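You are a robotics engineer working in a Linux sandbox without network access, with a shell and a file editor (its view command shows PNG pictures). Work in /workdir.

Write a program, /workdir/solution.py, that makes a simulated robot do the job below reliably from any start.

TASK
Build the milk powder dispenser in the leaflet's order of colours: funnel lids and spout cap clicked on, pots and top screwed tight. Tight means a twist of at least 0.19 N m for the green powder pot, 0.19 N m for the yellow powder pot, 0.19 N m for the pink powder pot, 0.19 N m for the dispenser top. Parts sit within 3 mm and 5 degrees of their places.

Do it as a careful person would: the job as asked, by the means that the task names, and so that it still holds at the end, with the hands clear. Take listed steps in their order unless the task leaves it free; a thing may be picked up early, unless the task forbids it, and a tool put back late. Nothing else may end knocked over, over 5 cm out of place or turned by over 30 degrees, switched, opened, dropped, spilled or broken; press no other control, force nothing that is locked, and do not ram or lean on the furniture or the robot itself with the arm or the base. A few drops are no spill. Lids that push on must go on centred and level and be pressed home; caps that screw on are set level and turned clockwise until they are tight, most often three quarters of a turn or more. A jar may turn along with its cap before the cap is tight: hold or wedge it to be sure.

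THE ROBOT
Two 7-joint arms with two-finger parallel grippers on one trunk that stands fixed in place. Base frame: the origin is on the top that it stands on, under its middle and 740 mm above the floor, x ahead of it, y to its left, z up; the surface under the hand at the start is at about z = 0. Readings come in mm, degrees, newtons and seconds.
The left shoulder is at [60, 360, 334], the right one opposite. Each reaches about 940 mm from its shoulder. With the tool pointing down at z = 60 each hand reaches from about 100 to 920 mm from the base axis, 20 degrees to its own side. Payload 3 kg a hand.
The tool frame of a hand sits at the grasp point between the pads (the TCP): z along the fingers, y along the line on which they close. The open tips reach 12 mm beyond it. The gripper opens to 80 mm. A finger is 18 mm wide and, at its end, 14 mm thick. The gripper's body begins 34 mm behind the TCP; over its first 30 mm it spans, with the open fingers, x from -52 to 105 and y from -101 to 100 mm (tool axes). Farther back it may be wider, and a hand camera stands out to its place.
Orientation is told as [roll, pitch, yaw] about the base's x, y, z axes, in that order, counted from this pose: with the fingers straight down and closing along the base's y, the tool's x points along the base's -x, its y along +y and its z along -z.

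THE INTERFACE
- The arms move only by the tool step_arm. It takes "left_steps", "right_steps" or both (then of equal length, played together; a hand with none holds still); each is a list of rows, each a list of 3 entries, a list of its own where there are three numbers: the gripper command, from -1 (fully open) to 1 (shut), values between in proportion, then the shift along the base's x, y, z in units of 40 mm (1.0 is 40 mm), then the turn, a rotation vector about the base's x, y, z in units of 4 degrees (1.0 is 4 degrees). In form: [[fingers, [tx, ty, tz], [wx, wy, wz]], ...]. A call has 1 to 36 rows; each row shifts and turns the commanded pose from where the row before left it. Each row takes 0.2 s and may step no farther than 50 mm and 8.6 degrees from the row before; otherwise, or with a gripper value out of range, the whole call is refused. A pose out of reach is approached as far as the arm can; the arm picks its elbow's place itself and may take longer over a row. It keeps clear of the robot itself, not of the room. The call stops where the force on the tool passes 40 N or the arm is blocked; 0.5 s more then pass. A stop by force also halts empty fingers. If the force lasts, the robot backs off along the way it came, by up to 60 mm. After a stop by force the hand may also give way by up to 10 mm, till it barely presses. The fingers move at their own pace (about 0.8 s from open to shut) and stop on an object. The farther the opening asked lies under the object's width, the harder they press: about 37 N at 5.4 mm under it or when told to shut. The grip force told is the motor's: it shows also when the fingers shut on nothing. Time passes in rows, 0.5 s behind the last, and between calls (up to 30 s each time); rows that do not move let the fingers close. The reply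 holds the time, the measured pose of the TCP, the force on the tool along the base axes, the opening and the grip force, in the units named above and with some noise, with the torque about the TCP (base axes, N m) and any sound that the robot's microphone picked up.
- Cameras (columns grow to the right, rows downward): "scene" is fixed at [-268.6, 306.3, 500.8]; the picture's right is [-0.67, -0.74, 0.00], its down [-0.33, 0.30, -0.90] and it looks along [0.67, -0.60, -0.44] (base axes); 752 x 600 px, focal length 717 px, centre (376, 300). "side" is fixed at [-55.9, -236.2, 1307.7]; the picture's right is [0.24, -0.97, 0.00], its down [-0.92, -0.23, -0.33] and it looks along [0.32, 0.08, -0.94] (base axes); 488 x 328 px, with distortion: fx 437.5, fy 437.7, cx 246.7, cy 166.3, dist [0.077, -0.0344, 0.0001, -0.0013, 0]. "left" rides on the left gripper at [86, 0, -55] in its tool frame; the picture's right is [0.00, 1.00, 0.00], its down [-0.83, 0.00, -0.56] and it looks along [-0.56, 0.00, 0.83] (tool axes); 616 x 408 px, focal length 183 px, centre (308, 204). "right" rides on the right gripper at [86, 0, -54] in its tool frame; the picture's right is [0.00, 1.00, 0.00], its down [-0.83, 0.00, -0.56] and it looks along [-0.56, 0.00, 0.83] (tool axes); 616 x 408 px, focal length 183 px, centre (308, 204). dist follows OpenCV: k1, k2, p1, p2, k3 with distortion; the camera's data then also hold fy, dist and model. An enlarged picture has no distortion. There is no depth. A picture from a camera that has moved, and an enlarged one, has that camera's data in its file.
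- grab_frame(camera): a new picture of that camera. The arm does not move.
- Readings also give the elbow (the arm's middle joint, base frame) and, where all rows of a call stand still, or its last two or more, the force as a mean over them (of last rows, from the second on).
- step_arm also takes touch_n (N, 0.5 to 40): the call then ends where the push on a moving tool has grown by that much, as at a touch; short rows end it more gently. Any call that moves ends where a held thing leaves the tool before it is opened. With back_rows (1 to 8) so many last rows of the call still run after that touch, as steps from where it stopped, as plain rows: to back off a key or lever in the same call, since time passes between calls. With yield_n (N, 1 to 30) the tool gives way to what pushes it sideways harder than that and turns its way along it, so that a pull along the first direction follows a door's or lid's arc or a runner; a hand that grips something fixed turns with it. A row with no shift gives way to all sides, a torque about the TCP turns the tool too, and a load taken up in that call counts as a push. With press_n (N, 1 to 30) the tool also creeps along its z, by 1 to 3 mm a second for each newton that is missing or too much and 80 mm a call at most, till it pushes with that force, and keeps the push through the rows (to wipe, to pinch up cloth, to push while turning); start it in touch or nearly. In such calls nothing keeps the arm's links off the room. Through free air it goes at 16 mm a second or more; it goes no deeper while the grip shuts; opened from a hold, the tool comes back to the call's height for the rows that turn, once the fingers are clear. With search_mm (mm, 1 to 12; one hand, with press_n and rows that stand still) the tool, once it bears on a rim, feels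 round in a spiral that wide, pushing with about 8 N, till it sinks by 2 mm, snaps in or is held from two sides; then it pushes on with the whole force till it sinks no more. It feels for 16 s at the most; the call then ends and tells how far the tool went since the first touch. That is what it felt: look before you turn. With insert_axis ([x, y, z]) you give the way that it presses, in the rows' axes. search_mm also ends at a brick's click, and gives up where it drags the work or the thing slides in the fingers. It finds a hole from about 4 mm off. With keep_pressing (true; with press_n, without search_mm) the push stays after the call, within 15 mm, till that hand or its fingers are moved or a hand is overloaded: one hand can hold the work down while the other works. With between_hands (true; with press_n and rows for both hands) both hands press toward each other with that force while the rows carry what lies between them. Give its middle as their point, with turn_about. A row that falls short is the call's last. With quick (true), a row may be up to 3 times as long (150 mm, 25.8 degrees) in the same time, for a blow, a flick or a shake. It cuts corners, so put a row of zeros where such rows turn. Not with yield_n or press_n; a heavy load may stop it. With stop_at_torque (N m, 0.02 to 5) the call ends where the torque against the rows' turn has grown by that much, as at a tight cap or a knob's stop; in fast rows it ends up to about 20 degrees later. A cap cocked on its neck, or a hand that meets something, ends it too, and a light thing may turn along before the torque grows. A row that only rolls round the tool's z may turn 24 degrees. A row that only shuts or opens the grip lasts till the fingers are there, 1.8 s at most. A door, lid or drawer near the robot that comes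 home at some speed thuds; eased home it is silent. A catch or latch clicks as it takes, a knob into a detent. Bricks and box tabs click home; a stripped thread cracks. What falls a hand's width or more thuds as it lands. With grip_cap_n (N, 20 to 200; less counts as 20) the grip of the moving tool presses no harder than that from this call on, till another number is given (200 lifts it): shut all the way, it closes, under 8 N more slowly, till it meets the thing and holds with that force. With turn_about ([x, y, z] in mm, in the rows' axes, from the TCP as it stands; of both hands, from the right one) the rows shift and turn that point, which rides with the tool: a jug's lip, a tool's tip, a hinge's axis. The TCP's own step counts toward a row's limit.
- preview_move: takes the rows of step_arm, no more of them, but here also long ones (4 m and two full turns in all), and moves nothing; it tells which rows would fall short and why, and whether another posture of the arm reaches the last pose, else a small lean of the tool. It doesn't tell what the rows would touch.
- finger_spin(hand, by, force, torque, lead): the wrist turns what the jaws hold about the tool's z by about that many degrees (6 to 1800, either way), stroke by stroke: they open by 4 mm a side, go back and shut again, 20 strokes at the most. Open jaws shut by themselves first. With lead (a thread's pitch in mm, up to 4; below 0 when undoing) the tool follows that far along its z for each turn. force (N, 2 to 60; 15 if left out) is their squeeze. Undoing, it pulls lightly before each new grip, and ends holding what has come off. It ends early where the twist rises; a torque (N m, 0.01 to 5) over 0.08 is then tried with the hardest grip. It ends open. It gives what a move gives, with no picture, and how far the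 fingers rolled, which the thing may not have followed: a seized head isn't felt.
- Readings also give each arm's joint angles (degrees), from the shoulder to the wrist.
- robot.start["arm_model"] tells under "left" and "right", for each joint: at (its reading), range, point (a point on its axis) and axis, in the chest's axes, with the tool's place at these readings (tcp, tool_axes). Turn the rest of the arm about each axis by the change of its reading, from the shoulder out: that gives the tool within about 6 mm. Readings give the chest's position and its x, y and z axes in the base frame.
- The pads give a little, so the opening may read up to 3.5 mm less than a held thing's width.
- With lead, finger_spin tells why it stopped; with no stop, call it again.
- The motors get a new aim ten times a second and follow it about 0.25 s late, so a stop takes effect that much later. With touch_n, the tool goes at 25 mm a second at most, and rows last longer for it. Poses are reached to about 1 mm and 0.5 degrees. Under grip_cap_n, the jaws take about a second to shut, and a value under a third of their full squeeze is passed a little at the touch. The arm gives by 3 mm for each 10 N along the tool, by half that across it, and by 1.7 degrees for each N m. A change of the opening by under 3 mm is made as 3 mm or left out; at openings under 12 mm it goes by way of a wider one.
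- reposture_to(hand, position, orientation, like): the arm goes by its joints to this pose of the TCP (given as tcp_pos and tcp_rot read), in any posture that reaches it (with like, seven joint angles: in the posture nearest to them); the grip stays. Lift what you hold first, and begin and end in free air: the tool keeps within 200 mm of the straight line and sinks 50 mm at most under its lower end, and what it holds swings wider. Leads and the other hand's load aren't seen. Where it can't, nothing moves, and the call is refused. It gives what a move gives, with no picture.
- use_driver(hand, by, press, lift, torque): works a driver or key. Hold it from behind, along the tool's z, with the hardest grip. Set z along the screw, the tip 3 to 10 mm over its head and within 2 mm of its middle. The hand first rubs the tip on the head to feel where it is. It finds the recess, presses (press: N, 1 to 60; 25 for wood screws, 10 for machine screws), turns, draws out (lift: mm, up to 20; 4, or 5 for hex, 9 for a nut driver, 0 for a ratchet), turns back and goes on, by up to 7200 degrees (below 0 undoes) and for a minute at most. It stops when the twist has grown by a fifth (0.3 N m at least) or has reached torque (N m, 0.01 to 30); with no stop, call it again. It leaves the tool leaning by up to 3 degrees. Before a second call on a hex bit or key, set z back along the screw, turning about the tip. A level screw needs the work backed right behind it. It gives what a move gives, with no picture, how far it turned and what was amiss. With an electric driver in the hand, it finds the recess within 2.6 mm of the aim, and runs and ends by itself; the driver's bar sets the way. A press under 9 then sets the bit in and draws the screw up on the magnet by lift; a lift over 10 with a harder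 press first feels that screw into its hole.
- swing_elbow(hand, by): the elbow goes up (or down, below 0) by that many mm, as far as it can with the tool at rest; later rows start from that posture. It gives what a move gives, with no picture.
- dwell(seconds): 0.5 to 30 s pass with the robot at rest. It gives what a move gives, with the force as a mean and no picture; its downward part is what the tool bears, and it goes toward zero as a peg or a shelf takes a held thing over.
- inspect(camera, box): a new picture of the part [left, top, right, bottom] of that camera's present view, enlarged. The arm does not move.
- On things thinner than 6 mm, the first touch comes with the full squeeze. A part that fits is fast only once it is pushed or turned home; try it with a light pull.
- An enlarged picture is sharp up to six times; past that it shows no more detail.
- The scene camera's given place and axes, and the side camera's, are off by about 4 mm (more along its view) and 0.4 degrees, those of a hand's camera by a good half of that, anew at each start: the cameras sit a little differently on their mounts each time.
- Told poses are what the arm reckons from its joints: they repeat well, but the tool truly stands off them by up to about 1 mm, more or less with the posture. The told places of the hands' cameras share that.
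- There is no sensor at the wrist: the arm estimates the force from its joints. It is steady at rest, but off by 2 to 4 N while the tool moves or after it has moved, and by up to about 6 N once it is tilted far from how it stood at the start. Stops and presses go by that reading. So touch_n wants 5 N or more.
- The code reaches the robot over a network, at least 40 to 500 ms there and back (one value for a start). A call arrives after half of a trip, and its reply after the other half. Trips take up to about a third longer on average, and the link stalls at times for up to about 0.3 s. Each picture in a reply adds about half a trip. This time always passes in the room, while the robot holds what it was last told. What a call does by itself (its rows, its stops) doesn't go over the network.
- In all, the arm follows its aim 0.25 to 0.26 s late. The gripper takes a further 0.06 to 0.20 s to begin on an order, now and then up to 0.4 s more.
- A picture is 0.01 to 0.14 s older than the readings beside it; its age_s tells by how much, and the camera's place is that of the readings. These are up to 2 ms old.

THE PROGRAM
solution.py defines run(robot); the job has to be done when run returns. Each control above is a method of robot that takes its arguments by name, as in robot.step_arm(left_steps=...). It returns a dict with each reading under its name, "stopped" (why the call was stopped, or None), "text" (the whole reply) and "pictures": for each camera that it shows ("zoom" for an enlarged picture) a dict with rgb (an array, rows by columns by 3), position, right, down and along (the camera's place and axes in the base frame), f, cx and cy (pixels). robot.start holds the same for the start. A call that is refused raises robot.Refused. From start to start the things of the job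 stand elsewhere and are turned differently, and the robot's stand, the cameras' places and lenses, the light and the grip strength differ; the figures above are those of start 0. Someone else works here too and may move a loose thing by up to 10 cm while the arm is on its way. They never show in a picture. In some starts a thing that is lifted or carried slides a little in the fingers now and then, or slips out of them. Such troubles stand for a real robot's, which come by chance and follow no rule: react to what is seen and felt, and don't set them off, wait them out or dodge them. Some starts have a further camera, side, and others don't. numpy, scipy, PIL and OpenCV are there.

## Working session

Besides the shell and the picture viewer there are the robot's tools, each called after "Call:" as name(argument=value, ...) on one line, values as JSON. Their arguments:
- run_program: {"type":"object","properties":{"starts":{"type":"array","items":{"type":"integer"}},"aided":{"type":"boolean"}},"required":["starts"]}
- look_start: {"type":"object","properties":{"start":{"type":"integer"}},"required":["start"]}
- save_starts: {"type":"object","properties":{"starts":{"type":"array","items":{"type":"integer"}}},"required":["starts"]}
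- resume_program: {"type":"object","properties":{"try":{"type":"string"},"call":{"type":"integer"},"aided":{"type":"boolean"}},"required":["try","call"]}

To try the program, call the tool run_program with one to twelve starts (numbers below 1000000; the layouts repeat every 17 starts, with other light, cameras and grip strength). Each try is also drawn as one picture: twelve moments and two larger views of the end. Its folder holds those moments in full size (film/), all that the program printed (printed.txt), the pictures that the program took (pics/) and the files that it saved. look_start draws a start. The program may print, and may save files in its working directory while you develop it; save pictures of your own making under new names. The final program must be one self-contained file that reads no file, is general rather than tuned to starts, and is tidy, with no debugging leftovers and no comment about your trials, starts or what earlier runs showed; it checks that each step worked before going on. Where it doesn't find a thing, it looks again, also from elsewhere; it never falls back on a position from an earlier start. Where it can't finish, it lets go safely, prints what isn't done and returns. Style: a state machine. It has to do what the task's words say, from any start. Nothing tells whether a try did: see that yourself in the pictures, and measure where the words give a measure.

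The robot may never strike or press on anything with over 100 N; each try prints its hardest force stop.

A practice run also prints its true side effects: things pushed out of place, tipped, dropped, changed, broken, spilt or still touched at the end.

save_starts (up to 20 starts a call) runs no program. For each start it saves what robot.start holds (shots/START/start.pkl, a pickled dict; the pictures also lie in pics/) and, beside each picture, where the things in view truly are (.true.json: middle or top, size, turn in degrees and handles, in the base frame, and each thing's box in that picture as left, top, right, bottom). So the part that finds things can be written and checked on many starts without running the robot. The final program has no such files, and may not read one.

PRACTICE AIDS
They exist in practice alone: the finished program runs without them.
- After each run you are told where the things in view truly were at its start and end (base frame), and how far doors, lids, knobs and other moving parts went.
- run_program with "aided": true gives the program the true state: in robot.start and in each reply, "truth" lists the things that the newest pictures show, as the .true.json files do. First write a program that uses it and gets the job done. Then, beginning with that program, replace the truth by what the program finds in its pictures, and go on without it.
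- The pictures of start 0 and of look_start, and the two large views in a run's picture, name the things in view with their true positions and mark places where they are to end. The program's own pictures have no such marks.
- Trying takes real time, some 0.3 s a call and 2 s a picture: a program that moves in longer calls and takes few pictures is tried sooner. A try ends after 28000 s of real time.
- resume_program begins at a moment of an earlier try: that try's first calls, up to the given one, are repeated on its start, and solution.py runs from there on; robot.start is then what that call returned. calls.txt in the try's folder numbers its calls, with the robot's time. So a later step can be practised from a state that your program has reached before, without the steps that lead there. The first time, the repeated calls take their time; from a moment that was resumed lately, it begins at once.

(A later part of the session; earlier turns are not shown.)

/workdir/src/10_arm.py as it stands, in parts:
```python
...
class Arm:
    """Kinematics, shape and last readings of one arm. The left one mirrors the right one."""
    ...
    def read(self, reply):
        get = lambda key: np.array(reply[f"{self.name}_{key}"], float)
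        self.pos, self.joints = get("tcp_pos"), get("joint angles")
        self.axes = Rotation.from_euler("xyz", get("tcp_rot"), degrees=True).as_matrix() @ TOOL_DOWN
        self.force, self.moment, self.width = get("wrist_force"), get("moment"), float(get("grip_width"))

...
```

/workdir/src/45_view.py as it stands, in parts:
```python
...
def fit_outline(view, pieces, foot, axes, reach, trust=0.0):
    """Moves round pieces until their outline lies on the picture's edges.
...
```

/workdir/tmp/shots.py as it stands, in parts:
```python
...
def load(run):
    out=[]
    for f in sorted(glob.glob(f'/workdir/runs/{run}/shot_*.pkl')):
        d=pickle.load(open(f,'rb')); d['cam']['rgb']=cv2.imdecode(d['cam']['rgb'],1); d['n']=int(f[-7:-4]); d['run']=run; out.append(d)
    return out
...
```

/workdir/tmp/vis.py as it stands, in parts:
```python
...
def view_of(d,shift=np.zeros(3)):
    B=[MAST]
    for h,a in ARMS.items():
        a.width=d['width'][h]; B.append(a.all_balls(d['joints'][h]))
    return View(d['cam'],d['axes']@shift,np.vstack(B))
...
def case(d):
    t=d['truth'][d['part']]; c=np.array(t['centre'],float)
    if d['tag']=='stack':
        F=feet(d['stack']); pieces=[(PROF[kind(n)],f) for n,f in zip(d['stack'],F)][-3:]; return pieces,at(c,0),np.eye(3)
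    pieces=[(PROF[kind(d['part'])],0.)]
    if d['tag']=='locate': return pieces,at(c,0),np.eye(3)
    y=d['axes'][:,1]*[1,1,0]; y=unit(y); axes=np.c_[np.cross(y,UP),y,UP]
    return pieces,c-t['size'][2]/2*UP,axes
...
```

```bash
cd /workdir && cat tmp/mock.py tmp/vis.py tmp/shots.py tmp/prof_now.py; ls runs shots; cat shots/0/pics/*left*.true.json | head -60; ls shots/0 shots/0/pics
```

```text
"""Kinematic stand-in for the robot, to test planning without the simulator."""
import sys,pickle,glob,json,time,os,copy
import numpy as np
class Mock:
    class Refused(Exception): pass
    def __init__(s,ns,i,things=None):
        s.ns=ns; st=pickle.load(open(f'/workdir/shots/{i}/start.pkl','rb'))
        s.T={}
        for f in glob.glob(f'/workdir/shots/{i}/pics/*.true.json'):
            for t in json.load(open(f))['things']: s.T[t['name']]=t
        if things: things(s.T)
        s.A={h:ns['Arm'](h,st) for h in('left','right')}; s.J={h:a.joints for h,a in s.A.items()}; s.W={'left':80.,'right':80.}
        s.held={}; s.tw=0; s.n=0; s.stack=[]; s.travel=0
        s.start=dict(st,truth=list(copy.deepcopy(s.T).values()))
    def reply(s,text='',stopped=None):
        ns=s.ns; r={'text':text,'stopped':stopped,'truth':list(copy.deepcopy(s.T).values()),'pictures':{}}; s.n+=1
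        for h,a in s.A.items():
            p,R=a.tool(s.J[h]); r.update({h+'_tcp_pos':p,h+'_tcp_rot':ns['Rotation'].from_matrix(R@ns['TOOL_DOWN']).as_euler('xyz',degrees=True),h+'_joint angles':s.J[h],h+'_wrist_force':[0,0,0],h+'_moment':[0,0,-s.tw],h+'_grip_width':s.W[h]})
        return r
    def setj(s,h,J):
        d=s.A[h].tool(J)[0]-s.A[h].tool(s.J[h])[0]; s.J[h]=J
        if s.held.get(h):
            for n in (s.stack if s.held[h] in s.stack and len(s.stack)>1 else [s.held[h]]): s.T[n]['centre']=list(np.array(s.T[n]['centre'])+d)
    def step_arm(s,left_steps=None,right_steps=None,**k):
        h='left' if left_steps else 'right'; rows=left_steps or right_steps; a=s.A[h]
        sh=np.sum([r[1] for r in rows],0)*40; tu=np.sum([r[2] for r in rows],0)*4; w=(1-rows[0][0])*40; text=''; stop=None
        p,R=a.tool(s.J[h])
        if w<1 and s.W[h]>w and not s.held.get(h) and abs(R[2,2])>.5:
            n=min(s.T,key=lambda n:np.linalg.norm(np.array(s.T[n]['centre'])-p)+(0 if not s.stack or n not in s.stack[:-1] else 99)); s.held[h]=n; s.W[h]=49 if 'lid' in n else s.T[n]['size'][0]
        elif w<1 and abs(R[2,2])<.5: s.W[h]=58
        elif w>1: s.W[h]=w; s.held[h]=None; s.tw=0
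        if abs(tu[2]+3)<.01: s.tw+=.2
        if 'touch_n' in k and s.held.get(h):
            n=s.held[h]; t=s.T[n]; foot=t['centre'][2]-t['size'][2]/2
            if n in s.stack or n=='blue powder pot': floor=s.stack.index(n)//2*54 if n in s.stack else 0
            elif np.linalg.norm(np.array(t['centre'][:2])-s.T['blue powder pot']['centre'][:2])>30: floor=0
            else:
                if not s.stack: s.stack.append('blue powder pot')
                b=[m for m in s.stack if ('pot' if 'lid' in n else 'lid') in m][-1]; floor=s.T[b]['centre'][2]-s.T[b]['size'][2]/2+(47 if 'lid' in n else 19 if 'cap' in n else 13.4)
            if foot+sh[2]<floor: sh[2]=floor-foot; stop='touch'; s.pending=n
        if k.get('press_n',0)>5 and s.held.get(h):
            n=s.held[h]
            if n not in s.stack:
                sh[2]-=1 if 'lid' in n else 1.5 if 'cap' in n else 5.4; text='heard: snap' if 'lid' in n or 'cap' in n else ''
                s.setj(h,a.follow(s.J[h],sh)[-1]); sh=sh*0; s.stack.append(n)
        path=a.follow(s.J[h],sh,tu)
        if a.slack(path).min()<0: text='out of reach'
        s.setj(h,path[-1])
        if stop and not s.stack and s.pending=='blue powder pot': s.stack.append(s.pending)
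        return s.reply(text,stop)
    def reposture_to(s,hand,position,orientation,like):
        s.travel+=1; s.setj(hand,np.array(like)); return s.reply()
    def pic(s,key):
        r=s.reply(); r['pictures']={key:{'rgb':np.zeros((4,4,3),np.uint8)}}; return r
    def grab_frame(s,camera): return s.pic(camera)
    def inspect(s,camera,box): return s.pic('zoom')
    def dwell(s,seconds): return s.reply()
if __name__=='__main__':
    import io,contextlib,warnings,traceback
    warnings.simplefilter('ignore')
    src=open('/workdir/solution.py').read(); os.makedirs('/tmp/mock',exist_ok=True); os.chdir('/tmp/mock')
    for i in map(int,sys.argv[1:]):
        ns={'__name__':'__main__'}; exec(src,ns); m=Mock(ns,i); t=time.time(); out=io.StringIO(); err=''
        try:
            with contextlib.redirect_stdout(out): j=ns['Job'](m); j.run()
        except Exception as e: err=traceback.format_exc()[-600:] if 'Trouble' not in type(e).__name__ else str(e)
        print(i,'%.0fs'%(time.time()-t),'calls',m.n,'travel',m.travel,'site',j.site,len(j.table.stack),err,[l[5:20] for l in out.getvalue().split('\n') if l.startswith('hold')],[l for l in out.getvalue().split('\n') if 'score' in l and ('None' not in l or float(l.split('score')[1].split()[0])<5)],flush=True)
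import sys,pickle,time,warnings; sys.path.insert(0,'/workdir/tmp'); warnings.simplefilter('ignore')
from shots import *
for f in ('00_head','10_arm','15_parts','20_room','30_rig','40_plan','45_view'): exec(open(f'/workdir/src/{f}.py').read())
np.set_printoptions(precision=1,suppress=True,linewidth=200)
PROF={
'powder pot':[(0,0,0),(29,0,1),(29,12,1),(29,44.5,1),(26,46,1),(26,52,1),(24.5,52,1),(0,52,0)],
'funnel lid':[(0,0,0),(29,0,1),(29,7.5,1),(25,8.2,1),(25,14,1),(10,17.5,1),(10,22.5,0),(8.9,24,1),(7.8,24,1),(0,24,0)],
'spout cap':[(0,0,0),(13.5,0,1),(13.5,10.7,0),(12.4,12,1),(0,12,0)],
'dispenser top':[(0,0,0),(29,0,1),(29,20,0),(28,23.5,0),(26,26,0),(22,27.6,0),(15,28,0),(0,28,0)]}
try: exec(open('/workdir/tmp/prof_now.py').read())
except FileNotFoundError: pass
def kind(name): return [k for k in PROF if name.endswith(k)][0]
ST=pickle.load(open('/workdir/shots/0/start.pkl','rb')); ARMS={h:Arm(h,ST) for h in('left','right')}
def view_of(d,shift=np.zeros(3)):
    B=[MAST]
    for h,a in ARMS.items():
        a.width=d['width'][h]; B.append(a.all_balls(d['joints'][h]))
    return View(d['cam'],d['axes']@shift,np.vstack(B))
def feet(stack):
    out=[];
    for n in stack:
        k=kind(n)
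        if not out: out.append(0.)
        else:
            b=[f for m,f in zip(stack,out) if kind(m)==('powder pot' if k=='funnel lid' else 'funnel lid')][-1]
            out.append(b+{'funnel lid':46,'spout cap':17.5}.get(k,8))
    return out
def case(d):
    t=d['truth'][d['part']]; c=np.array(t['centre'],float)
    if d['tag']=='stack':
        F=feet(d['stack']); pieces=[(PROF[kind(n)],f) for n,f in zip(d['stack'],F)][-3:]; return pieces,at(c,0),np.eye(3)
    pieces=[(PROF[kind(d['part'])],0.)]
    if d['tag']=='locate': return pieces,at(c,0),np.eye(3)
    y=d['axes'][:,1]*[1,1,0]; y=unit(y); axes=np.c_[np.cross(y,UP),y,UP]
    return pieces,c-t['size'][2]/2*UP,axes
def draw(d,v,pieces,foot,up):
    z=up; x=unit(np.cross([0,1.,0.1],z)); R=np.c_[x,np.cross(z,x),z]
    P,T,rim=outline(pieces,(v.eye-foot)@R); W=foot+P@R.T; im=cv2.resize(np.clip(d['cam']['rgb']*1.5,0,255).astype(np.uint8),None,fx=2,fy=2)
    for p,s,r in zip(v.pixels(W),v.sees(W),rim):
        cv2.circle(im,tuple(((p+.5)*2-.5).round().astype(int).tolist()),2 if s else 1,((255,0,0) if r else (255,255,0)) if s else (0,0,0),-1)
    return im
if __name__=='__main__':
    items=[]
    for d in load(sys.argv[1]):
        if d['tag'] not in('locate','hand','stack'): continue
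        v=view_of(d); pieces,foot,axes=case(d); t=time.time()
        f=fit_outline(v,pieces,foot,axes,(6,6,6,0))
        print(d['n'],d['tag'],d['part'],d['arm'],'q %.2f'%f.quality,(f.foot-foot)@d['axes'],'%.1fs'%(time.time()-t))
        if str(d['n']) in sys.argv[2:]: items.append((draw(d,v,pieces,f.foot,f.up),f"{d['n']}"))
    if items: sheet(items,2,900)
import pickle,glob,sys,cv2,numpy as np
def load(run):
    out=[]
    for f in sorted(glob.glob(f'/workdir/runs/{run}/shot_*.pkl')):
        d=pickle.load(open(f,'rb')); d['cam']['rgb']=cv2.imdecode(d['cam']['rgb'],1); d['n']=int(f[-7:-4]); d['run']=run; out.append(d)
    return out
def sheet(items,cols,w,out='/workdir/tmp/m.png'):
    ims=[]
    for im,t in items:
        im=cv2.resize(im,(w,int(w*408/616)),interpolation=cv2.INTER_AREA)[...,::-1].copy(); cv2.putText(im,t,(3,14),0,.45,(0,0,255),1); ims.append(im)
    while len(ims)%cols: ims.append(ims[0]*0)
    cv2.imwrite(out,np.vstack([np.hstack(ims[i:i+cols]) for i in range(0,len(ims),cols)]))
if __name__=='__main__':
    cols,w=int(sys.argv[1]),int(sys.argv[2]); items=[]
    for a in sys.argv[3:]:
        run,ns=a.split(':'); S=load(run)
        if ns=='?': print(run,' '.join(f"{d['n']}{d['tag'][:2]}" for d in S)); continue
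        for x in ns.split(','):
            lo,hi=(x.split('-')*2)[:2]
            items+=[(d['cam']['rgb'],f"{run[4:]} {d['n']} {d['tag']} {d['part']} {d['arm']}") for d in S if int(lo)<=d['n']<=int(hi)]
    if items: sheet(items,cols,w)
PROF={
'powder pot':[(0,0,0),(29.2,0,1),(29.2,16.4,1),(29,46,1),(25.4,46,1),(25.4,50.5,0),(24.5,52,1),(0,52,0)],
'funnel lid':[(0,0,0),(29,0,1),(29,7.4,1),(25.3,8,0),(25.3,13,0),(24.2,15,1),(9.8,17.2,1),(9.8,23,0),(9,24,0),(7.8,24,1),(0,24,0)],
'spout cap':[(0,0,0),(13.7,0,1),(13.7,10.7,0),(12.6,12,1),(0,12,0)],
'dispenser top':[(0,0,0),(29.3,0,1),(29.3,20,1),(28,23.5,0),(25.6,26.3,0),(22,27.6,0),(15,28,0),(0,28,0)]}
runs:
002_start8
003_start13
003_start15
004_start13
005_start0
006_start0
007_start0
008_start13
009_start0
010_start0
011_start0
011_start1
011_start12
011_start5
012_start0
013_start0
013_start13
013_start2
013_start8
014_start0
015_start0

shots:
0
1
10
11
12
13
14
15
16
2
3
4
5
6
7
8
9
{"time_s": 0.0, "things": [{"name": "blue powder pot", "centre": [484.0, -239.0, 26.0], "size": [58.0, 58.0, 52.0], "yaw": 4.0, "tilt": 0, "foot_top_z": [0.0, 52.0], "box": [153, 59, 203, 101]}, {"name": "blue funnel lid", "centre": [213.0, 66.0, 12.0], "size": [58.0, 58.0, 24.0], "yaw": -110.0, "tilt": 0, "foot_top_z": [0.0, 24.0]}, {"name": "green powder pot", "centre": [513.0, -356.0, 26.0], "size": [58.0, 58.0, 52.0], "yaw": 35.0, "tilt": 0, "foot_top_z": [0.0, 52.0], "box": [93, 81, 149, 119]}, {"name": "green funnel lid", "centre": [256.0, -172.0, 12.0], "size": [58.0, 58.0, 24.0], "yaw": 108.0, "tilt": 0, "foot_top_z": [0.0, 24.0]}, {"name": "yellow powder pot", "centre": [170.0, -89.0, 26.0], "size": [58.0, 58.0, 52.0], "yaw": -77.0, "tilt": 0, "foot_top_z": [0.0, 52.0]}, {"name": "yellow funnel lid", "centre": [423.0, -136.0, 12.0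], "size": [58.0, 58.0, 24.0], "yaw": 23.0, "tilt": 0, "foot_top_z": [0.0, 24.0], "box": [215, 12, 252, 59]}, {"name": "pink powder pot", "centre": [336.0, -23.0, 26.0], "size": [58.0, 58.0, 52.0], "yaw": -119.0, "tilt": 0, "foot_top_z": [0.0, 52.0]}, {"name": "pink funnel lid", "centre": [370.0, -408.0, 12.0], "size": [58.0, 58.0, 24.0], "yaw": -148.0, "tilt": 0, "foot_top_z": [0.0, 24.0], "box": [31, 0, 73, 18]}, {"name": "spout cap", "centre": [278.0, -360.0, 6.0], "size": [27.0, 27.0, 12.0], "yaw": 124.0, "tilt": 0, "foot_top_z": [0.0, 12.0]}, {"name": "dispenser top", "centre": [312.0, -276.0, 14.0], "size": [58.0, 58.0, 28.0], "yaw": 163.0, "tilt": 0, "foot_top_z": [0.0, 28.0]}, {"name": "dispenser leaflet", "centre": [505.0, 90.0, 133.0], "size": [420.0, 193.0, 265.0], "yaw": -49.0, "tilt": 0, "foot_top_z": [0.0, 265.0], "box": [251, 0, 616, 268]}]}shots/0:
pics
start.pkl

shots/0/pics:
000_left.json
000_left.png
000_left.true.json
000_right.json
000_right.png
000_right.true.json
000_scene.json
000_scene.png
000_scene.true.json
000_side.json
000_side.png
000_side.true.json
```

```bash
cd /workdir && cat runs/011_start1/printed.txt | cut -c1-220 | head -90; python3 tmp/shots.py 2 900 011_start1:1-5 
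```

```text
blue powder pot: left score 20 lean -0 spot [320. -80.]
blue funnel lid: left score 18 lean -0 spot None
   SLID blue funnel lid [ 0.4  1.4 -2. ] 4 48.6
   SLID blue funnel lid [ 0.5  1.2 -0.2] 4 48.6
blue funnel lid landed at 48.4
   call 47 step_arm ['heard: snap']
blue funnel lid pressed to 47.5 ['heard: snap']
      rel 352.0 z 45.0 base [323.0, -79.0, 31.0] -115.0 12
   STACK MOVED [319.1537384  -80.48341135] [313. -78.]
green powder pot: right score 19 lean -0 spot None
green powder pot landed at 13.0
green powder pot stroke 0 sank 1.9 []
      rel 166.0 z 11.0 base [312.0, -77.0, 26.0] -116.0 0
green powder pot stroke 1 sank 5.5 []
      rel 344.0 z 9.0 base [313.0, -77.0, 26.0] -118.0 0
green powder pot stroke 2 sank 8.4 []
      rel 265.0 z 8.0 base [312.0, -77.0, 26.0] 152.0 0
hold 180.0 101.0 4 [  78.    9.   -3.  166. -149.   85. -183.]
green powder pot twists [np.float64(0.17), np.float64(0.17), np.float64(0.5)] 56.6 [-1.6 -0.5  3.2] [ 1.8  0.2 -2.9] []
      rel 259.0 z 8.0 base [312.0, -77.0, 127.0] 150.0 0
green funnel lid: right score 22 lean -0 spot None
green funnel lid landed at 47.4
   call 140 step_arm ['heard: snap']
green funnel lid pressed to 46.2 ['heard: snap']
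      rel 288.0 z 46.0 base [312.0, -78.0, 26.0] 150.0 0
yellow powder pot: right score 6 lean -0 spot None
yellow powder pot landed at 14.0
yellow powder pot stroke 0 sank 2.2 []
      rel 31.0 z 11.0 base [313.0, -77.0, 26.0] 148.0 0
yellow powder pot stroke 1 sank 5.7 []
      rel 207.0 z 9.0 base [313.0, -78.0, 26.0] 146.0 0
yellow powder pot stroke 2 sank 8.3 []
      rel 124.0 z 8.0 base [312.0, -78.0, 26.0] 85.0 0
hold 45.0 47.0 1 [  79.    9.   -3.  165. -149.   85. -183.]
yellow powder pot twists [np.float64(0.75)] 57.0 [ 1.4 -0.7  2.2] [-2.3  0.2 -4.3] []
      rel 123.0 z 8.0 base [312.0, -78.0, 73.0] 84.0 0
yellow funnel lid: left score 19 lean -0 spot None
yellow funnel lid landed at 47.7
   call 231 step_arm ['heard: snap']
yellow funnel lid pressed to 46.3 ['heard: snap']
      rel 265.0 z 47.0 base [311.0, -76.0, 26.0] 82.0 0
pink powder pot: right score 21 lean -0 spot None
pink powder pot landed at 13.5
pink powder pot stroke 0 sank 2.2 []
      rel 72.0 z 11.0 base [311.0, -75.0, 26.0] 82.0 0
pink powder pot stroke 1 sank 6.5 []
      rel 248.0 z 9.0 base [310.0, -75.0, 26.0] 82.0 0
pink powder pot stroke 2 sank 9.5 []
      rel 173.0 z 9.0 base [312.0, -74.0, 26.0] 43.0 0
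hold 45.0 0.0 5 [  81.    9.   -5.  166. -149.   85. -182.]
pink powder pot twists [np.float64(0.22), np.float64(0.22), np.float64(0.74)] 56.6 [-0.7 -1.5  2.5] [-0.6  0.  -2.3] []
      rel 167.0 z 8.0 base [311.0, -75.0, 26.0] 42.0 0
pink funnel lid: right score 14 lean -0 spot None
pink funnel lid landed at 48.2
   call 330 step_arm ['heard: snap']
pink funnel lid pressed to 46.8 ['heard: snap']
      rel 85.0 z 46.0 base [311.0, -76.0, 26.0] 40.0 0
spout cap: right score 1 lean 30 spot [ 400. -180.]
spout cap: right score 21 lean -0 spot None
spout cap landed at 19.5
   call 375 step_arm ['heard: snap']
spout cap pressed to 18.1 ['heard: snap']
      rel 191.0 z 17.0 base [311.0, -76.0, 26.0] 40.0 0
dispenser top: right score 21 lean -0 spot None
dispenser top landed at 13.7
dispenser top stroke 0 sank 2.4 []
      rel 133.0 z 11.0 base [311.0, -76.0, 26.0] 39.0 0
dispenser top stroke 1 sank 6.2 []
      rel 309.0 z 9.0 base [311.0, -75.0, 26.0] 38.0 0
dispenser top stroke 2 sank 9.4 []
      rel 233.0 z 8.0 base [314.0, -76.0, 26.0] 10.0 0
hold 180.0 0.0 0 [  64.    6.  -28.  161.  125.   84. -167.]
dispenser top twists [np.float64(0.33), np.float64(0.33), np.float64(0.32), np.float64(0.49)] 57.0 [3.1 0.8 2.9] [-4.2 -0.9 -2.1] []
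      rel 226.0 z 8.0 base [313.0, -77.0, 26.0] 9.0 0
```

View /workdir/tmp/m.png

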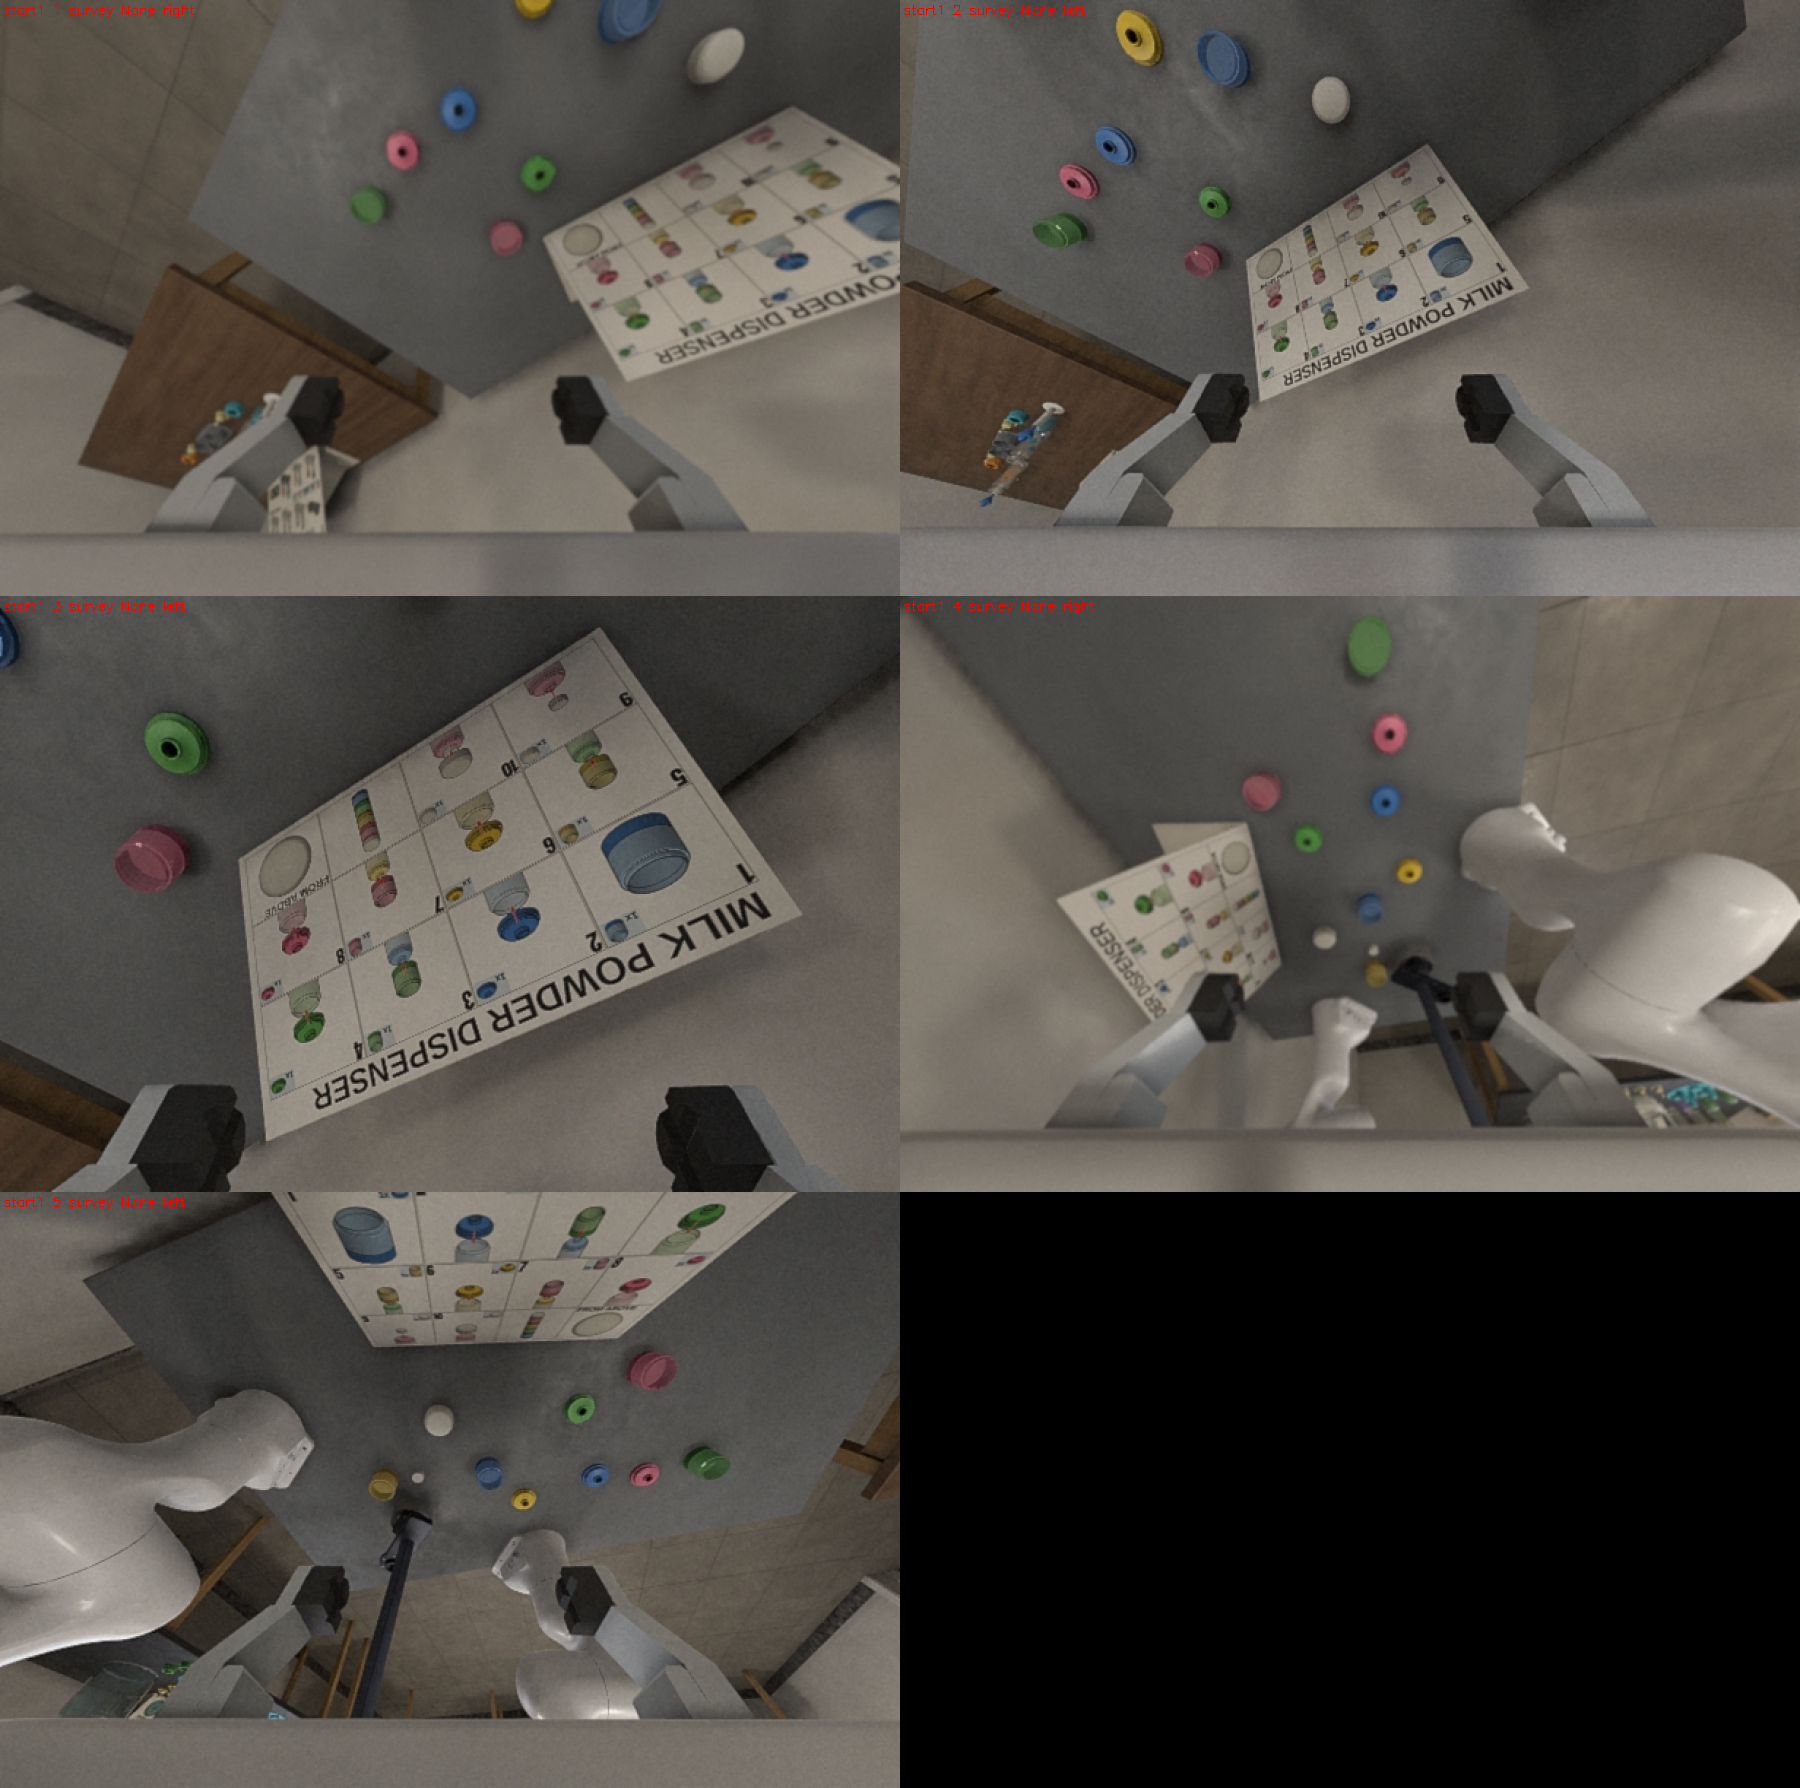

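```bash
cd /workdir && python3 tmp/shots.py 2 900 011_start1:? ; python3 - <<'E'
import json,glob,numpy as np
for i in range(17):
    T={}
    for f in glob.glob(f'/workdir/shots/{i}/pics/*.true.json'):
        for t in json.load(open(f))['things']: T[t['name']]=t
    xy=np.array([t['centre'][:2] for n,t in T.items() if 'leaf' not in n])
    print(i,len(T),xy.min(0),xy.max(0),T['dispenser leaflet']['centre'],T['dispenser leaflet']['yaw'], [n for n in T if not any(k in n for k in('pot','lid','cap','top','leaflet'))])
E
```

```text
011_start1 1su 2su 3su 4su 5su 6ho 7lo 8op 9ha 10ha 11ho 12lo 13op 14ha 15ha 16st 17st 18ho 19lo 20op 21ha 22ha 23st 24st 25ho 26lo 27op 28ha 29ha 30st 31st 32ho 33lo 34op 35ha 36ha 37st 38st 39ho 40lo 41op 42ha 43ha 44st 45st 46ho 47lo 48op 49ha 50ha 51st 52st 53ho 54lo 55op 56ha 57ha 58st 59st 60ho 61lo 62op 63ha 64ha 65ho 66lo 67op 68ha 69ha 70st 71st 72ho 73lo 74op 75ha 76ha 77st 78st
0 11 [ 170. -408.] [513.  66.] [505.0, 90.0, 133.0] -49.0 []
1 11 [  58. -479.] [517.  98.] [498.0, 93.0, 133.0] -58.0 []
2 11 [  73. -384.] [476.  65.] [592.0, 16.0, 133.0] -54.0 []
3 11 [ 127. -551.] [620. 159.] [536.0, -5.0, 133.0] -43.0 []
4 11 [  41. -345.] [528. 217.] [587.0, -245.0, 133.0] -87.0 []
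5 11 [ 142. -363.] [627. 113.] [493.0, 57.0, 133.0] -42.0 []
6 11 [  62. -478.] [645. 180.] [527.0, 7.0, 133.0] -44.0 []
7 11 [-114. -331.] [502. 136.] [592.0, 14.0, 133.0] -37.0 []
8 11 [  41. -376.] [658. 188.] [560.0, 71.0, 133.0] -47.0 []
9 11 [ 101. -487.] [591. 135.] [521.0, 71.0, 133.0] -40.0 []
10 11 [ 134. -473.] [528. 151.] [565.0, 49.0, 133.0] -47.0 []
11 11 [ 100. -463.] [672. 204.] [557.0, -11.0, 133.0] -45.0 []
12 11 [  72. -384.] [644. 182.] [516.0, 114.0, 133.0] -47.0 []
13 11 [  37. -471.] [594. 158.] [496.0, 60.0, 133.0] -48.0 []
14 11 [-109. -365.] [586. 191.] [515.0, 116.0, 133.0] -43.0 []
15 11 [ 144. -330.] [510. 345.] [601.0, -105.0, 133.0] -96.0 []
16 11 [ 120. -469.] [584. 160.] [477.0, 122.0, 133.0] -35.0 []
```

```bash
cd /workdir && python3 - <<'E'
import pickle,numpy as np,warnings
for f in ('00_head','10_arm'): exec(open(f'/workdir/src/{f}.py').read())
np.set_printoptions(precision=2,suppress=True,linewidth=200)
for i in range(17):
    st=pickle.load(open(f'shots/{i}/start.pkl','rb'))
    s=''
    for h in('left','right'):
        a=Arm(h,st); p=st['pictures'][h]
        s+=f" {h} {p['rgb'].shape[:2]} f {p['f']:.1f} c {p['cx']} {p['cy']} {(np.array(p['position'])-a.pos)@a.axes} {np.array(p['along'])@a.axes} {p.get('dist')} {p.get('model')}"
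    print(i,s,[ (k,v.get('model')) for k,v in st['pictures'].items() if k in('scene','side')])
print(st['pictures']['left'].keys(), st.keys())
E
```

```text
0  left (408, 616) f 183.4 c 308.0 204.0 [ 84.8  -0.3 -54.5] [-0.56 -0.    0.83] None None right (408, 616) f 183.4 c 308.0 204.0 [ 84.4  -0.8 -54.3] [-0.56 -0.    0.83] None None [('scene', None), ('side', 'radial')]
1  left (408, 616) f 183.4 c 308.0 204.0 [ 85.7   -0.95 -54.4 ] [-0.56  0.    0.83] None None right (408, 616) f 183.4 c 308.0 204.0 [ 85.91  -1.65 -54.25] [-0.56 -0.    0.83] None None [('scene', None), ('side', 'radial')]
2  left (408, 616) f 183.4 c 308.0 204.0 [ 85.    0.8 -54.3] [-0.56 -0.    0.83] None None right (408, 616) f 183.4 c 308.0 204.0 [ 84.3   1.  -54.2] [-0.56 -0.    0.83] None None [('scene', None), ('side', 'radial')]
3  left (408, 616) f 183.4 c 308.0 204.0 [ 85.3   0.7 -54.5] [-0.56 -0.    0.83] None None right (408, 616) f 183.4 c 308.0 204.0 [ 85.2   0.8 -54.3] [-0.56 -0.    0.83] None None [('scene', None), ('side', 'radial')]
4  left (408, 616) f 183.4 c 308.0 204.0 [ 85.     0.75 -54.4 ] [-0.56 -0.    0.83] None None right (408, 616) f 183.4 c 308.0 204.0 [ 84.7   1.  -54.3] [-0.56  0.    0.83] None None [('scene', None), ('side', 'radial')]
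5  left (408, 616) f 183.4 c 308.0 204.0 [ 85.    0.6 -54.5] [-0.56 -0.    0.83] None None right (408, 616) f 183.4 c 308.0 204.0 [ 85.1   1.3 -54.4] [-0.56 -0.    0.83] None None [('scene', None), ('side', 'radial')]
6  left (408, 616) f 183.4 c 308.0 204.0 [ 86.    0.7 -54.6] [-0.56 -0.    0.83] None None right (408, 616) f 183.4 c 308.0 204.0 [ 85.7   1.3 -54.4] [-0.56  0.    0.83] None None [('scene', None), ('side', 'radial')]
7  left (408, 616) f 183.4 c 308.0 204.0 [ 86.4    0.35 -54.5 ] [-0.56 -0.    0.83] None None right (408, 616) f 183.4 c 308.0 204.0 [ 86.9   0.8 -54.6] [-0.56 -0.    0.83] None None [('scene', None), ('side', 'radial')]
8  left (408, 616) f 183.4 c 308.0 204.0 [ 85.   -0.9 -54.3] [-0.56  0.    0.83] None None right (408, 616) f 183.4 c 308.0 204.0 [ 84.6   -1.25 -54.3 ] [-0.56  0.    0.83] None None [('scene', None), ('side', 'radial')]
9  left (408, 616) f 183.4 c 308.0 204.0 [ 85.21   0.6  -54.45] [-0.56  0.    0.83] None None right (408, 616) f 183.4 c 308.0 204.0 [ 84.8   0.6 -54.6] [-0.56  0.    0.83] None None [('scene', None), ('side', 'radial')]
10  left (408, 616) f 183.4 c 308.0 204.0 [ 85.2    0.91 -54.4 ] [-0.56  0.    0.83] None None right (408, 616) f 183.4 c 308.0 204.0 [ 84.8    1.35 -54.4 ] [-0.56 -0.    0.83] None None [('scene', None), ('side', 'radial')]
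11  left (408, 616) f 183.4 c 308.0 204.0 [ 85.81   0.5  -54.45] [-0.56 -0.    0.83] None None right (408, 616) f 183.4 c 308.0 204.0 [ 85.6   1.3 -54.6] [-0.56  0.    0.83] None None [('scene', None), ('side', 'radial')]
12  left (408, 616) f 183.4 c 308.0 204.0 [ 86.6   -0.75 -54.4 ] [-0.56 -0.    0.83] None None right (408, 616) f 183.4 c 308.0 204.0 [ 87.3   -0.85 -54.2 ] [-0.56 -0.    0.83] None None [('scene', None), ('side', 'radial')]
13  left (408, 616) f 183.4 c 308.0 204.0 [ 86.     0.65 -54.7 ] [-0.56 -0.    0.83] None None right (408, 616) f 183.4 c 308.0 204.0 [ 86.6   1.1 -54.4] [-0.56 -0.    0.83] None None [('scene', None), ('side', 'radial')]
14  left (408, 616) f 183.4 c 308.0 204.0 [ 85.4  -0.5 -54.5] [-0.56  0.    0.83] None None right (408, 616) f 183.4 c 308.0 204.0 [ 84.5  -1.1 -54.2] [-0.56  0.    0.83] None None [('scene', None), ('side', 'radial')]
15  left (408, 616) f 183.4 c 308.0 204.0 [ 86.4  -0.8 -54.3] [-0.56  0.    0.83] None None right (408, 616) f 183.4 c 308.0 204.0 [ 87.    -0.95 -54.4 ] [-0.56  0.    0.83] None None [('scene', None), ('side', 'radial')]
16  left (408, 616) f 183.4 c 308.0 204.0 [ 85.1  -0.6 -54.2] [-0.56 -0.    0.83] None None right (408, 616) f 183.4 c 308.0 204.0 [ 85.1  -1.  -54.3] [-0.56 -0.    0.83] None None [('scene', None), ('side', 'radial')]
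dict_keys(['position', 'right', 'down', 'along', 'f', 'cx', 'cy', 'age_s', 'rgb']) dict_keys(['stopped', 'text', 'time', 'left_tcp_pos', 'left_tcp_rot', 'left_wrist_force', 'left_moment', 'left_grip_width', 'left_finger_force', 'left_joint angles', 'left_elbow', 'right_tcp_pos', 'right_tcp_rot', 'right_wrist_force', 'right_moment', 'right_grip_width', 'right_finger_force', 'right_joint angles', 'right_elbow', 'chest position', 'chest axes', 'pictures', 'arm_model'])
```

```bash
cd /workdir && python3 - <<'E'
import sys; sys.path.insert(0,'tmp')
from vis import *
np.set_printoptions(precision=2,suppress=True,linewidth=200)
for run in ('011_start1','011_start12'):
  for d in load(run)[:60]:
    if d['tag'] in('locate','stack','survey'):
        c=d['cam']; rel=(np.array(c['position'])-d['pos'])
        print(run,d['n'],d['tag'],d['arm'],rel@d['axes'],'base-frame diff',rel-d['axes']@[85.7,0,-54.4],'yaw %.0f'%np.degrees(np.arctan2(-d['axes'][1,0],-d['axes'][0,0])),np.array(c['along'])@d['axes'],d['pos'])
E
```

```text
011_start1 1 survey right [ 85.71  -2.05 -54.55] base-frame diff [-0.01 -2.05  0.15] yaw 0 [-0.56  0.    0.83] [ 400.7 -329.6  479.5]
011_start1 2 survey left [ 85.61  -1.24 -54.85] base-frame diff [ 0.1  -1.24  0.45] yaw 0 [-0.56  0.    0.83] [350.   90.2 479.6]
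011_start1 3 survey left [ 85.41  -1.34 -54.84] base-frame diff [ 0.3  -1.34  0.45] yaw 0 [-0.56  0.    0.83] [350.   90.2 479.6]
011_start1 4 survey right [ 87.3    1.12 -54.71] base-frame diff [-0.15 -1.95  0.3 ] yaw 121 [-0.56 -0.    0.83] [ 400.5 -329.9  479.3]
011_start1 5 survey left [ 85.18   0.92 -54.45] base-frame diff [ 0.   -1.06  0.05] yaw -150 [-0.56  0.    0.83] [349.8  89.8 479.7]
011_start1 7 locate left [ 85.64   0.84 -53.5 ] base-frame diff [ 0.16 -0.83 -0.9 ] yaw -165 [-0.56 -0.    0.83] [201.9 -92.4  96.9]
011_start1 12 locate left [ 85.4    0.57 -53.95] base-frame diff [ 0.03 -0.64 -0.45] yaw -150 [-0.56  0.    0.83] [ 310.  -314.2   80.2]
011_start1 16 stack left [ 84.59   0.25 -54.45] base-frame diff [ 0.25 -1.1   0.05] yaw -90 [-0.56 -0.    0.83] [ 319.6 -132.1  105.5]
011_start1 17 stack left [ 84.7    0.03 -54.45] base-frame diff [ 0.03 -1.    0.05] yaw -90 [-0.56 -0.    0.83] [318.6 -80.6 124.7]
011_start1 19 locate right [ 85.26  -1.55 -54.75] base-frame diff [ 0.03 -1.61  0.35] yaw -15 [-0.56 -0.    0.83] [ 455.4 -479.2   95.6]
011_start1 23 stack right [ 86.47   1.28 -54.25] base-frame diff [ 0.03 -1.49 -0.15] yaw 150 [-0.56 -0.    0.83] [267.3 -52.1 133.5]
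011_start1 24 stack right [ 86.51   1.54 -54.15] base-frame diff [-0.48 -1.67 -0.25] yaw 136 [-0.56 -0.    0.83] [312.5 -78.2 144.2]
011_start1 26 locate right [ 87.05   1.23 -54.1 ] base-frame diff [-0.39 -1.79 -0.3 ] yaw 120 [-0.56 -0.    0.83] [ 404.5 -168.8   80.2]
011_start1 30 stack right [ 87.24   0.69 -54.35] base-frame diff [ 0.17 -1.67 -0.05] yaw 120 [-0.56  0.    0.83] [285.5 -33.3 159.6]
011_start1 31 stack right [ 87.02   0.7  -54.15] base-frame diff [ 0.06 -1.49 -0.25] yaw 120 [-0.56 -0.    0.83] [312.3 -78.4 181.2]
011_start1 33 locate right [ 83.99   0.57 -54.8 ] base-frame diff [-0.37 -1.77  0.4 ] yaw -120 [-0.56 -0.    0.83] [57.9 97.9 95.7]
011_start1 37 stack right [ 87.12   0.82 -53.99] base-frame diff [ 0.   -1.64 -0.4 ] yaw 120 [-0.56 -0.    0.83] [285.8 -33.3 187.1]
011_start1 38 stack right [ 85.4   -1.61 -54.16] base-frame diff [-0.35 -1.6  -0.25] yaw -23 [-0.56 -0.    0.83] [312.2 -78.4 201.1]
011_start1 40 locate left [ 86.3    0.41 -54.  ] base-frame diff [-0.41 -0.6  -0.4 ] yaw 90 [-0.56 -0.    0.83] [ 176.2 -213.4   80.5]
011_start1 44 stack left [ 84.1    0.26 -54.25] base-frame diff [ 0.25 -1.6  -0.15] yaw -90 [-0.56 -0.    0.83] [ 311.5 -129.5  213.3]
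011_start1 45 stack left [ 84.6    0.04 -54.3 ] base-frame diff [ 0.04 -1.1  -0.1 ] yaw -90 [-0.56 -0.    0.83] [311.6 -77.6 235. ]
011_start1 47 locate right [ 86.37  -1.62 -54.35] base-frame diff [-0.24 -1.73 -0.05] yaw 15 [-0.56  0.    0.83] [ 517.  -218.8   96.1]
011_start1 51 stack right [ 87.25   1.28 -54.24] base-frame diff [-0.34 -1.98 -0.15] yaw 120 [-0.56 -0.    0.83] [284.8 -30.6 241.6]
011_start1 52 stack right [ 84.72  -1.03 -54.84] base-frame diff [ 0.35 -1.37  0.45] yaw -29 [-0.56 -0.    0.83] [309.7 -75.8 252.5]
011_start1 54 locate right [ 86.24   1.21 -53.9 ] base-frame diff [-0.47 -1.24 -0.5 ] yaw 135 [-0.56  0.    0.83] [ 368.1 -408.1   80.6]
011_start1 58 stack right [ 86.1   -1.64 -54.84] base-frame diff [-0.41 -1.64  0.45] yaw -0 [-0.56  0.    0.83] [363.1 -75.1 267.3]
011_start1 59 stack right [ 85.6   -1.69 -54.44] base-frame diff [ 0.11 -1.69  0.05] yaw 0 [-0.56 -0.    0.83] [310.3 -74.8 288.2]
011_start12 1 survey right [ 87.2   -0.65 -54.2 ] base-frame diff [-1.5  -0.64 -0.2 ] yaw -0 [-0.56 -0.    0.83] [ 399.7 -329.7  480.3]
011_start12 2 survey left [ 86.21  -0.68 -54.6 ] base-frame diff [-0.51 -0.68  0.2 ] yaw -0 [-0.56  0.    0.83] [350.7  89.6 480.7]
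011_start12 3 survey left [ 86.21  -0.78 -54.6 ] base-frame diff [-0.51 -0.78  0.2 ] yaw -0 [-0.56  0.    0.83] [350.7  89.6 480.7]
011_start12 4 survey right [ 85.22   2.4  -54.35] base-frame diff [-2.32 -0.8  -0.05] yaw 120 [-0.56 -0.    0.83] [ 399.4 -330.2  479.8]
011_start12 5 survey left [ 84.62  -0.32 -54.45] base-frame diff [-1.1  -0.26  0.05] yaw -150 [-0.56  0.    0.83] [350.9  89.5 480.2]
011_start12 7 locate left [ 84.62   0.05 -54.54] base-frame diff [-1.08 -0.05  0.15] yaw -180 [-0.56  0.    0.83] [ 379.1 -277.3   96. ]
011_start12 12 locate right [ 85.69   0.57 -54.15] base-frame diff [-0.5  -0.27 -0.25] yaw 120 [-0.56  0.01  0.83] [104.4 181.5  81.1]
011_start12 16 stack right [ 86.3    2.2  -54.45] base-frame diff [-2.2  -0.6   0.05] yaw 90 [-0.56 -0.    0.83] [360.5  12.  105.5]
011_start12 17 stack right [ 86.2    1.41 -54.2 ] base-frame diff [-1.41 -0.5  -0.2 ] yaw 90 [-0.56  0.    0.83] [359.2 -39.7 128. ]
011_start12 19 locate right [ 86.83   0.95 -54.  ] base-frame diff [-1.47 -0.13 -0.4 ] yaw 45 [-0.56 -0.    0.83] [ 643.1 -265.1   96. ]
011_start12 21 locate right [ 86.99   1.03 -54.5 ] base-frame diff [-1.54 -0.6   0.1 ] yaw 60 [-0.56 -0.    0.83] [ 615.1 -217.2   95.8]
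011_start12 25 stack right [ 85.66   1.47 -54.05] base-frame diff [-1.3  -0.7  -0.35] yaw 120 [-0.56 -0.    0.83] [333.6   4.2 133.9]
```

```bash
cd /workdir && cat > tmp/prof_now.py <<'E'
PROF={
'powder pot':[(0,0,0),(29,0,1),(29.1,16.4,1),(28.7,46.3,1),(25.6,46.3,1),(24.7,52,1),(0,52,0)],
'funnel lid':[(0,0,0),(29,0,1),(29,7,1),(25.7,8.5,0),(25.5,13.5,0),(24.2,15.1,1),(9.8,17.2,1),(9.8,23,0),(7.9,24,1),(0,24,0)],
'spout cap':[(0,0,0),(13.85,0,1),(13.55,10.8,0),(12.5,12,1),(0,12,0)],
'dispenser top':[(0,0,0),(29,0,1),(29.1,20,1),(27.7,23,0),(25,26.6,0),(21.8,27.6,0),(15,28,0),(0,28,0)]}
E
cat > tmp/hyp.py <<'E'
import sys; sys.path.insert(0,'tmp')
from vis import *
np.set_printoptions(precision=2,suppress=True,linewidth=200)
for run in ('011_start1','011_start12','011_start5','011_start0'):
  rows={'left':[],'right':[]}; hand=[]
  for d in load(run):
    if d['tag'] in('locate','stack') and d['part'].endswith(('pot','lid')):
        v=view_of(d); pieces,foot,axes=case(d); f=fit_outline(v,pieces,foot,axes,(6,6,6,0))
        diff=np.array(d['cam']['position'])-d['pos']-d['axes']@[85.7,0,-54.4]
        rows[d['arm']].append((f.foot-foot,diff,d['axes']))
    if d['tag']=='hand':
        diff=np.array(d['cam']['position'])-d['pos']-d['axes']@[85.7,0,-54.4]
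        hand.append(((np.array(d['truth'][d['part']]['centre'])-d['pos'])@d['axes'][:,1],diff@d['axes'][:,1]))
  h=np.array(hand); print(run,'in-hand y: rms vs told tcp %.2f, vs tcp+diff %.2f'%(np.sqrt((h[:,0]**2).mean()),np.sqrt(((h[:,0]-h[:,1])**2).mean())))
  for arm,r in rows.items():
    if len(r)<3: continue
    for name,k in (('told camera',0),('tcp+mount',1)):
        e=np.array([(a-k*b)@R for a,b,R in r]); print('  ',arm,len(r),name,'mean',e.mean(0),'std',e.std(0))
E
OPENBLAS_NUM_THREADS=1 python3 tmp/hyp.py
```

```text
011_start1 in-hand y: rms vs told tcp 0.57, vs tcp+diff 1.36
   left 7 told camera mean [ 1.33  1.74 -1.2 ] std [1.11 0.65 0.58]
   left 7 tcp+mount mean [ 1.98  1.4  -1.47] std [0.61 0.66 0.74]
   right 16 told camera mean [ 1.99 -1.01 -2.44] std [1.07 1.19 0.66]
   right 16 tcp+mount mean [ 1.55 -1.15 -2.49] std [0.48 0.45 0.71]
011_start12 in-hand y: rms vs told tcp 0.38, vs tcp+diff 1.26
   right 6 told camera mean [0.42 0.9  0.44] std [0.81 0.83 0.14]
   right 6 tcp+mount mean [-0.16 -0.37  0.26] std [0.35 0.94 0.23]
011_start5 in-hand y: rms vs told tcp 0.35, vs tcp+diff 0.82
   left 5 told camera mean [ 0.32  0.96 -0.04] std [0.18 0.36 0.42]
   left 5 tcp+mount mean [-0.15  0.72 -0.  ] std [0.31 0.36 0.6 ]
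011_start0 in-hand y: rms vs told tcp 0.92, vs tcp+diff 1.87
   right 5 told camera mean [ 1.41 -3.19 -2.84] std [0.26 1.   0.61]
   right 5 tcp+mount mean [ 0.78 -2.36 -2.87] std [0.32 0.36 0.54]
```

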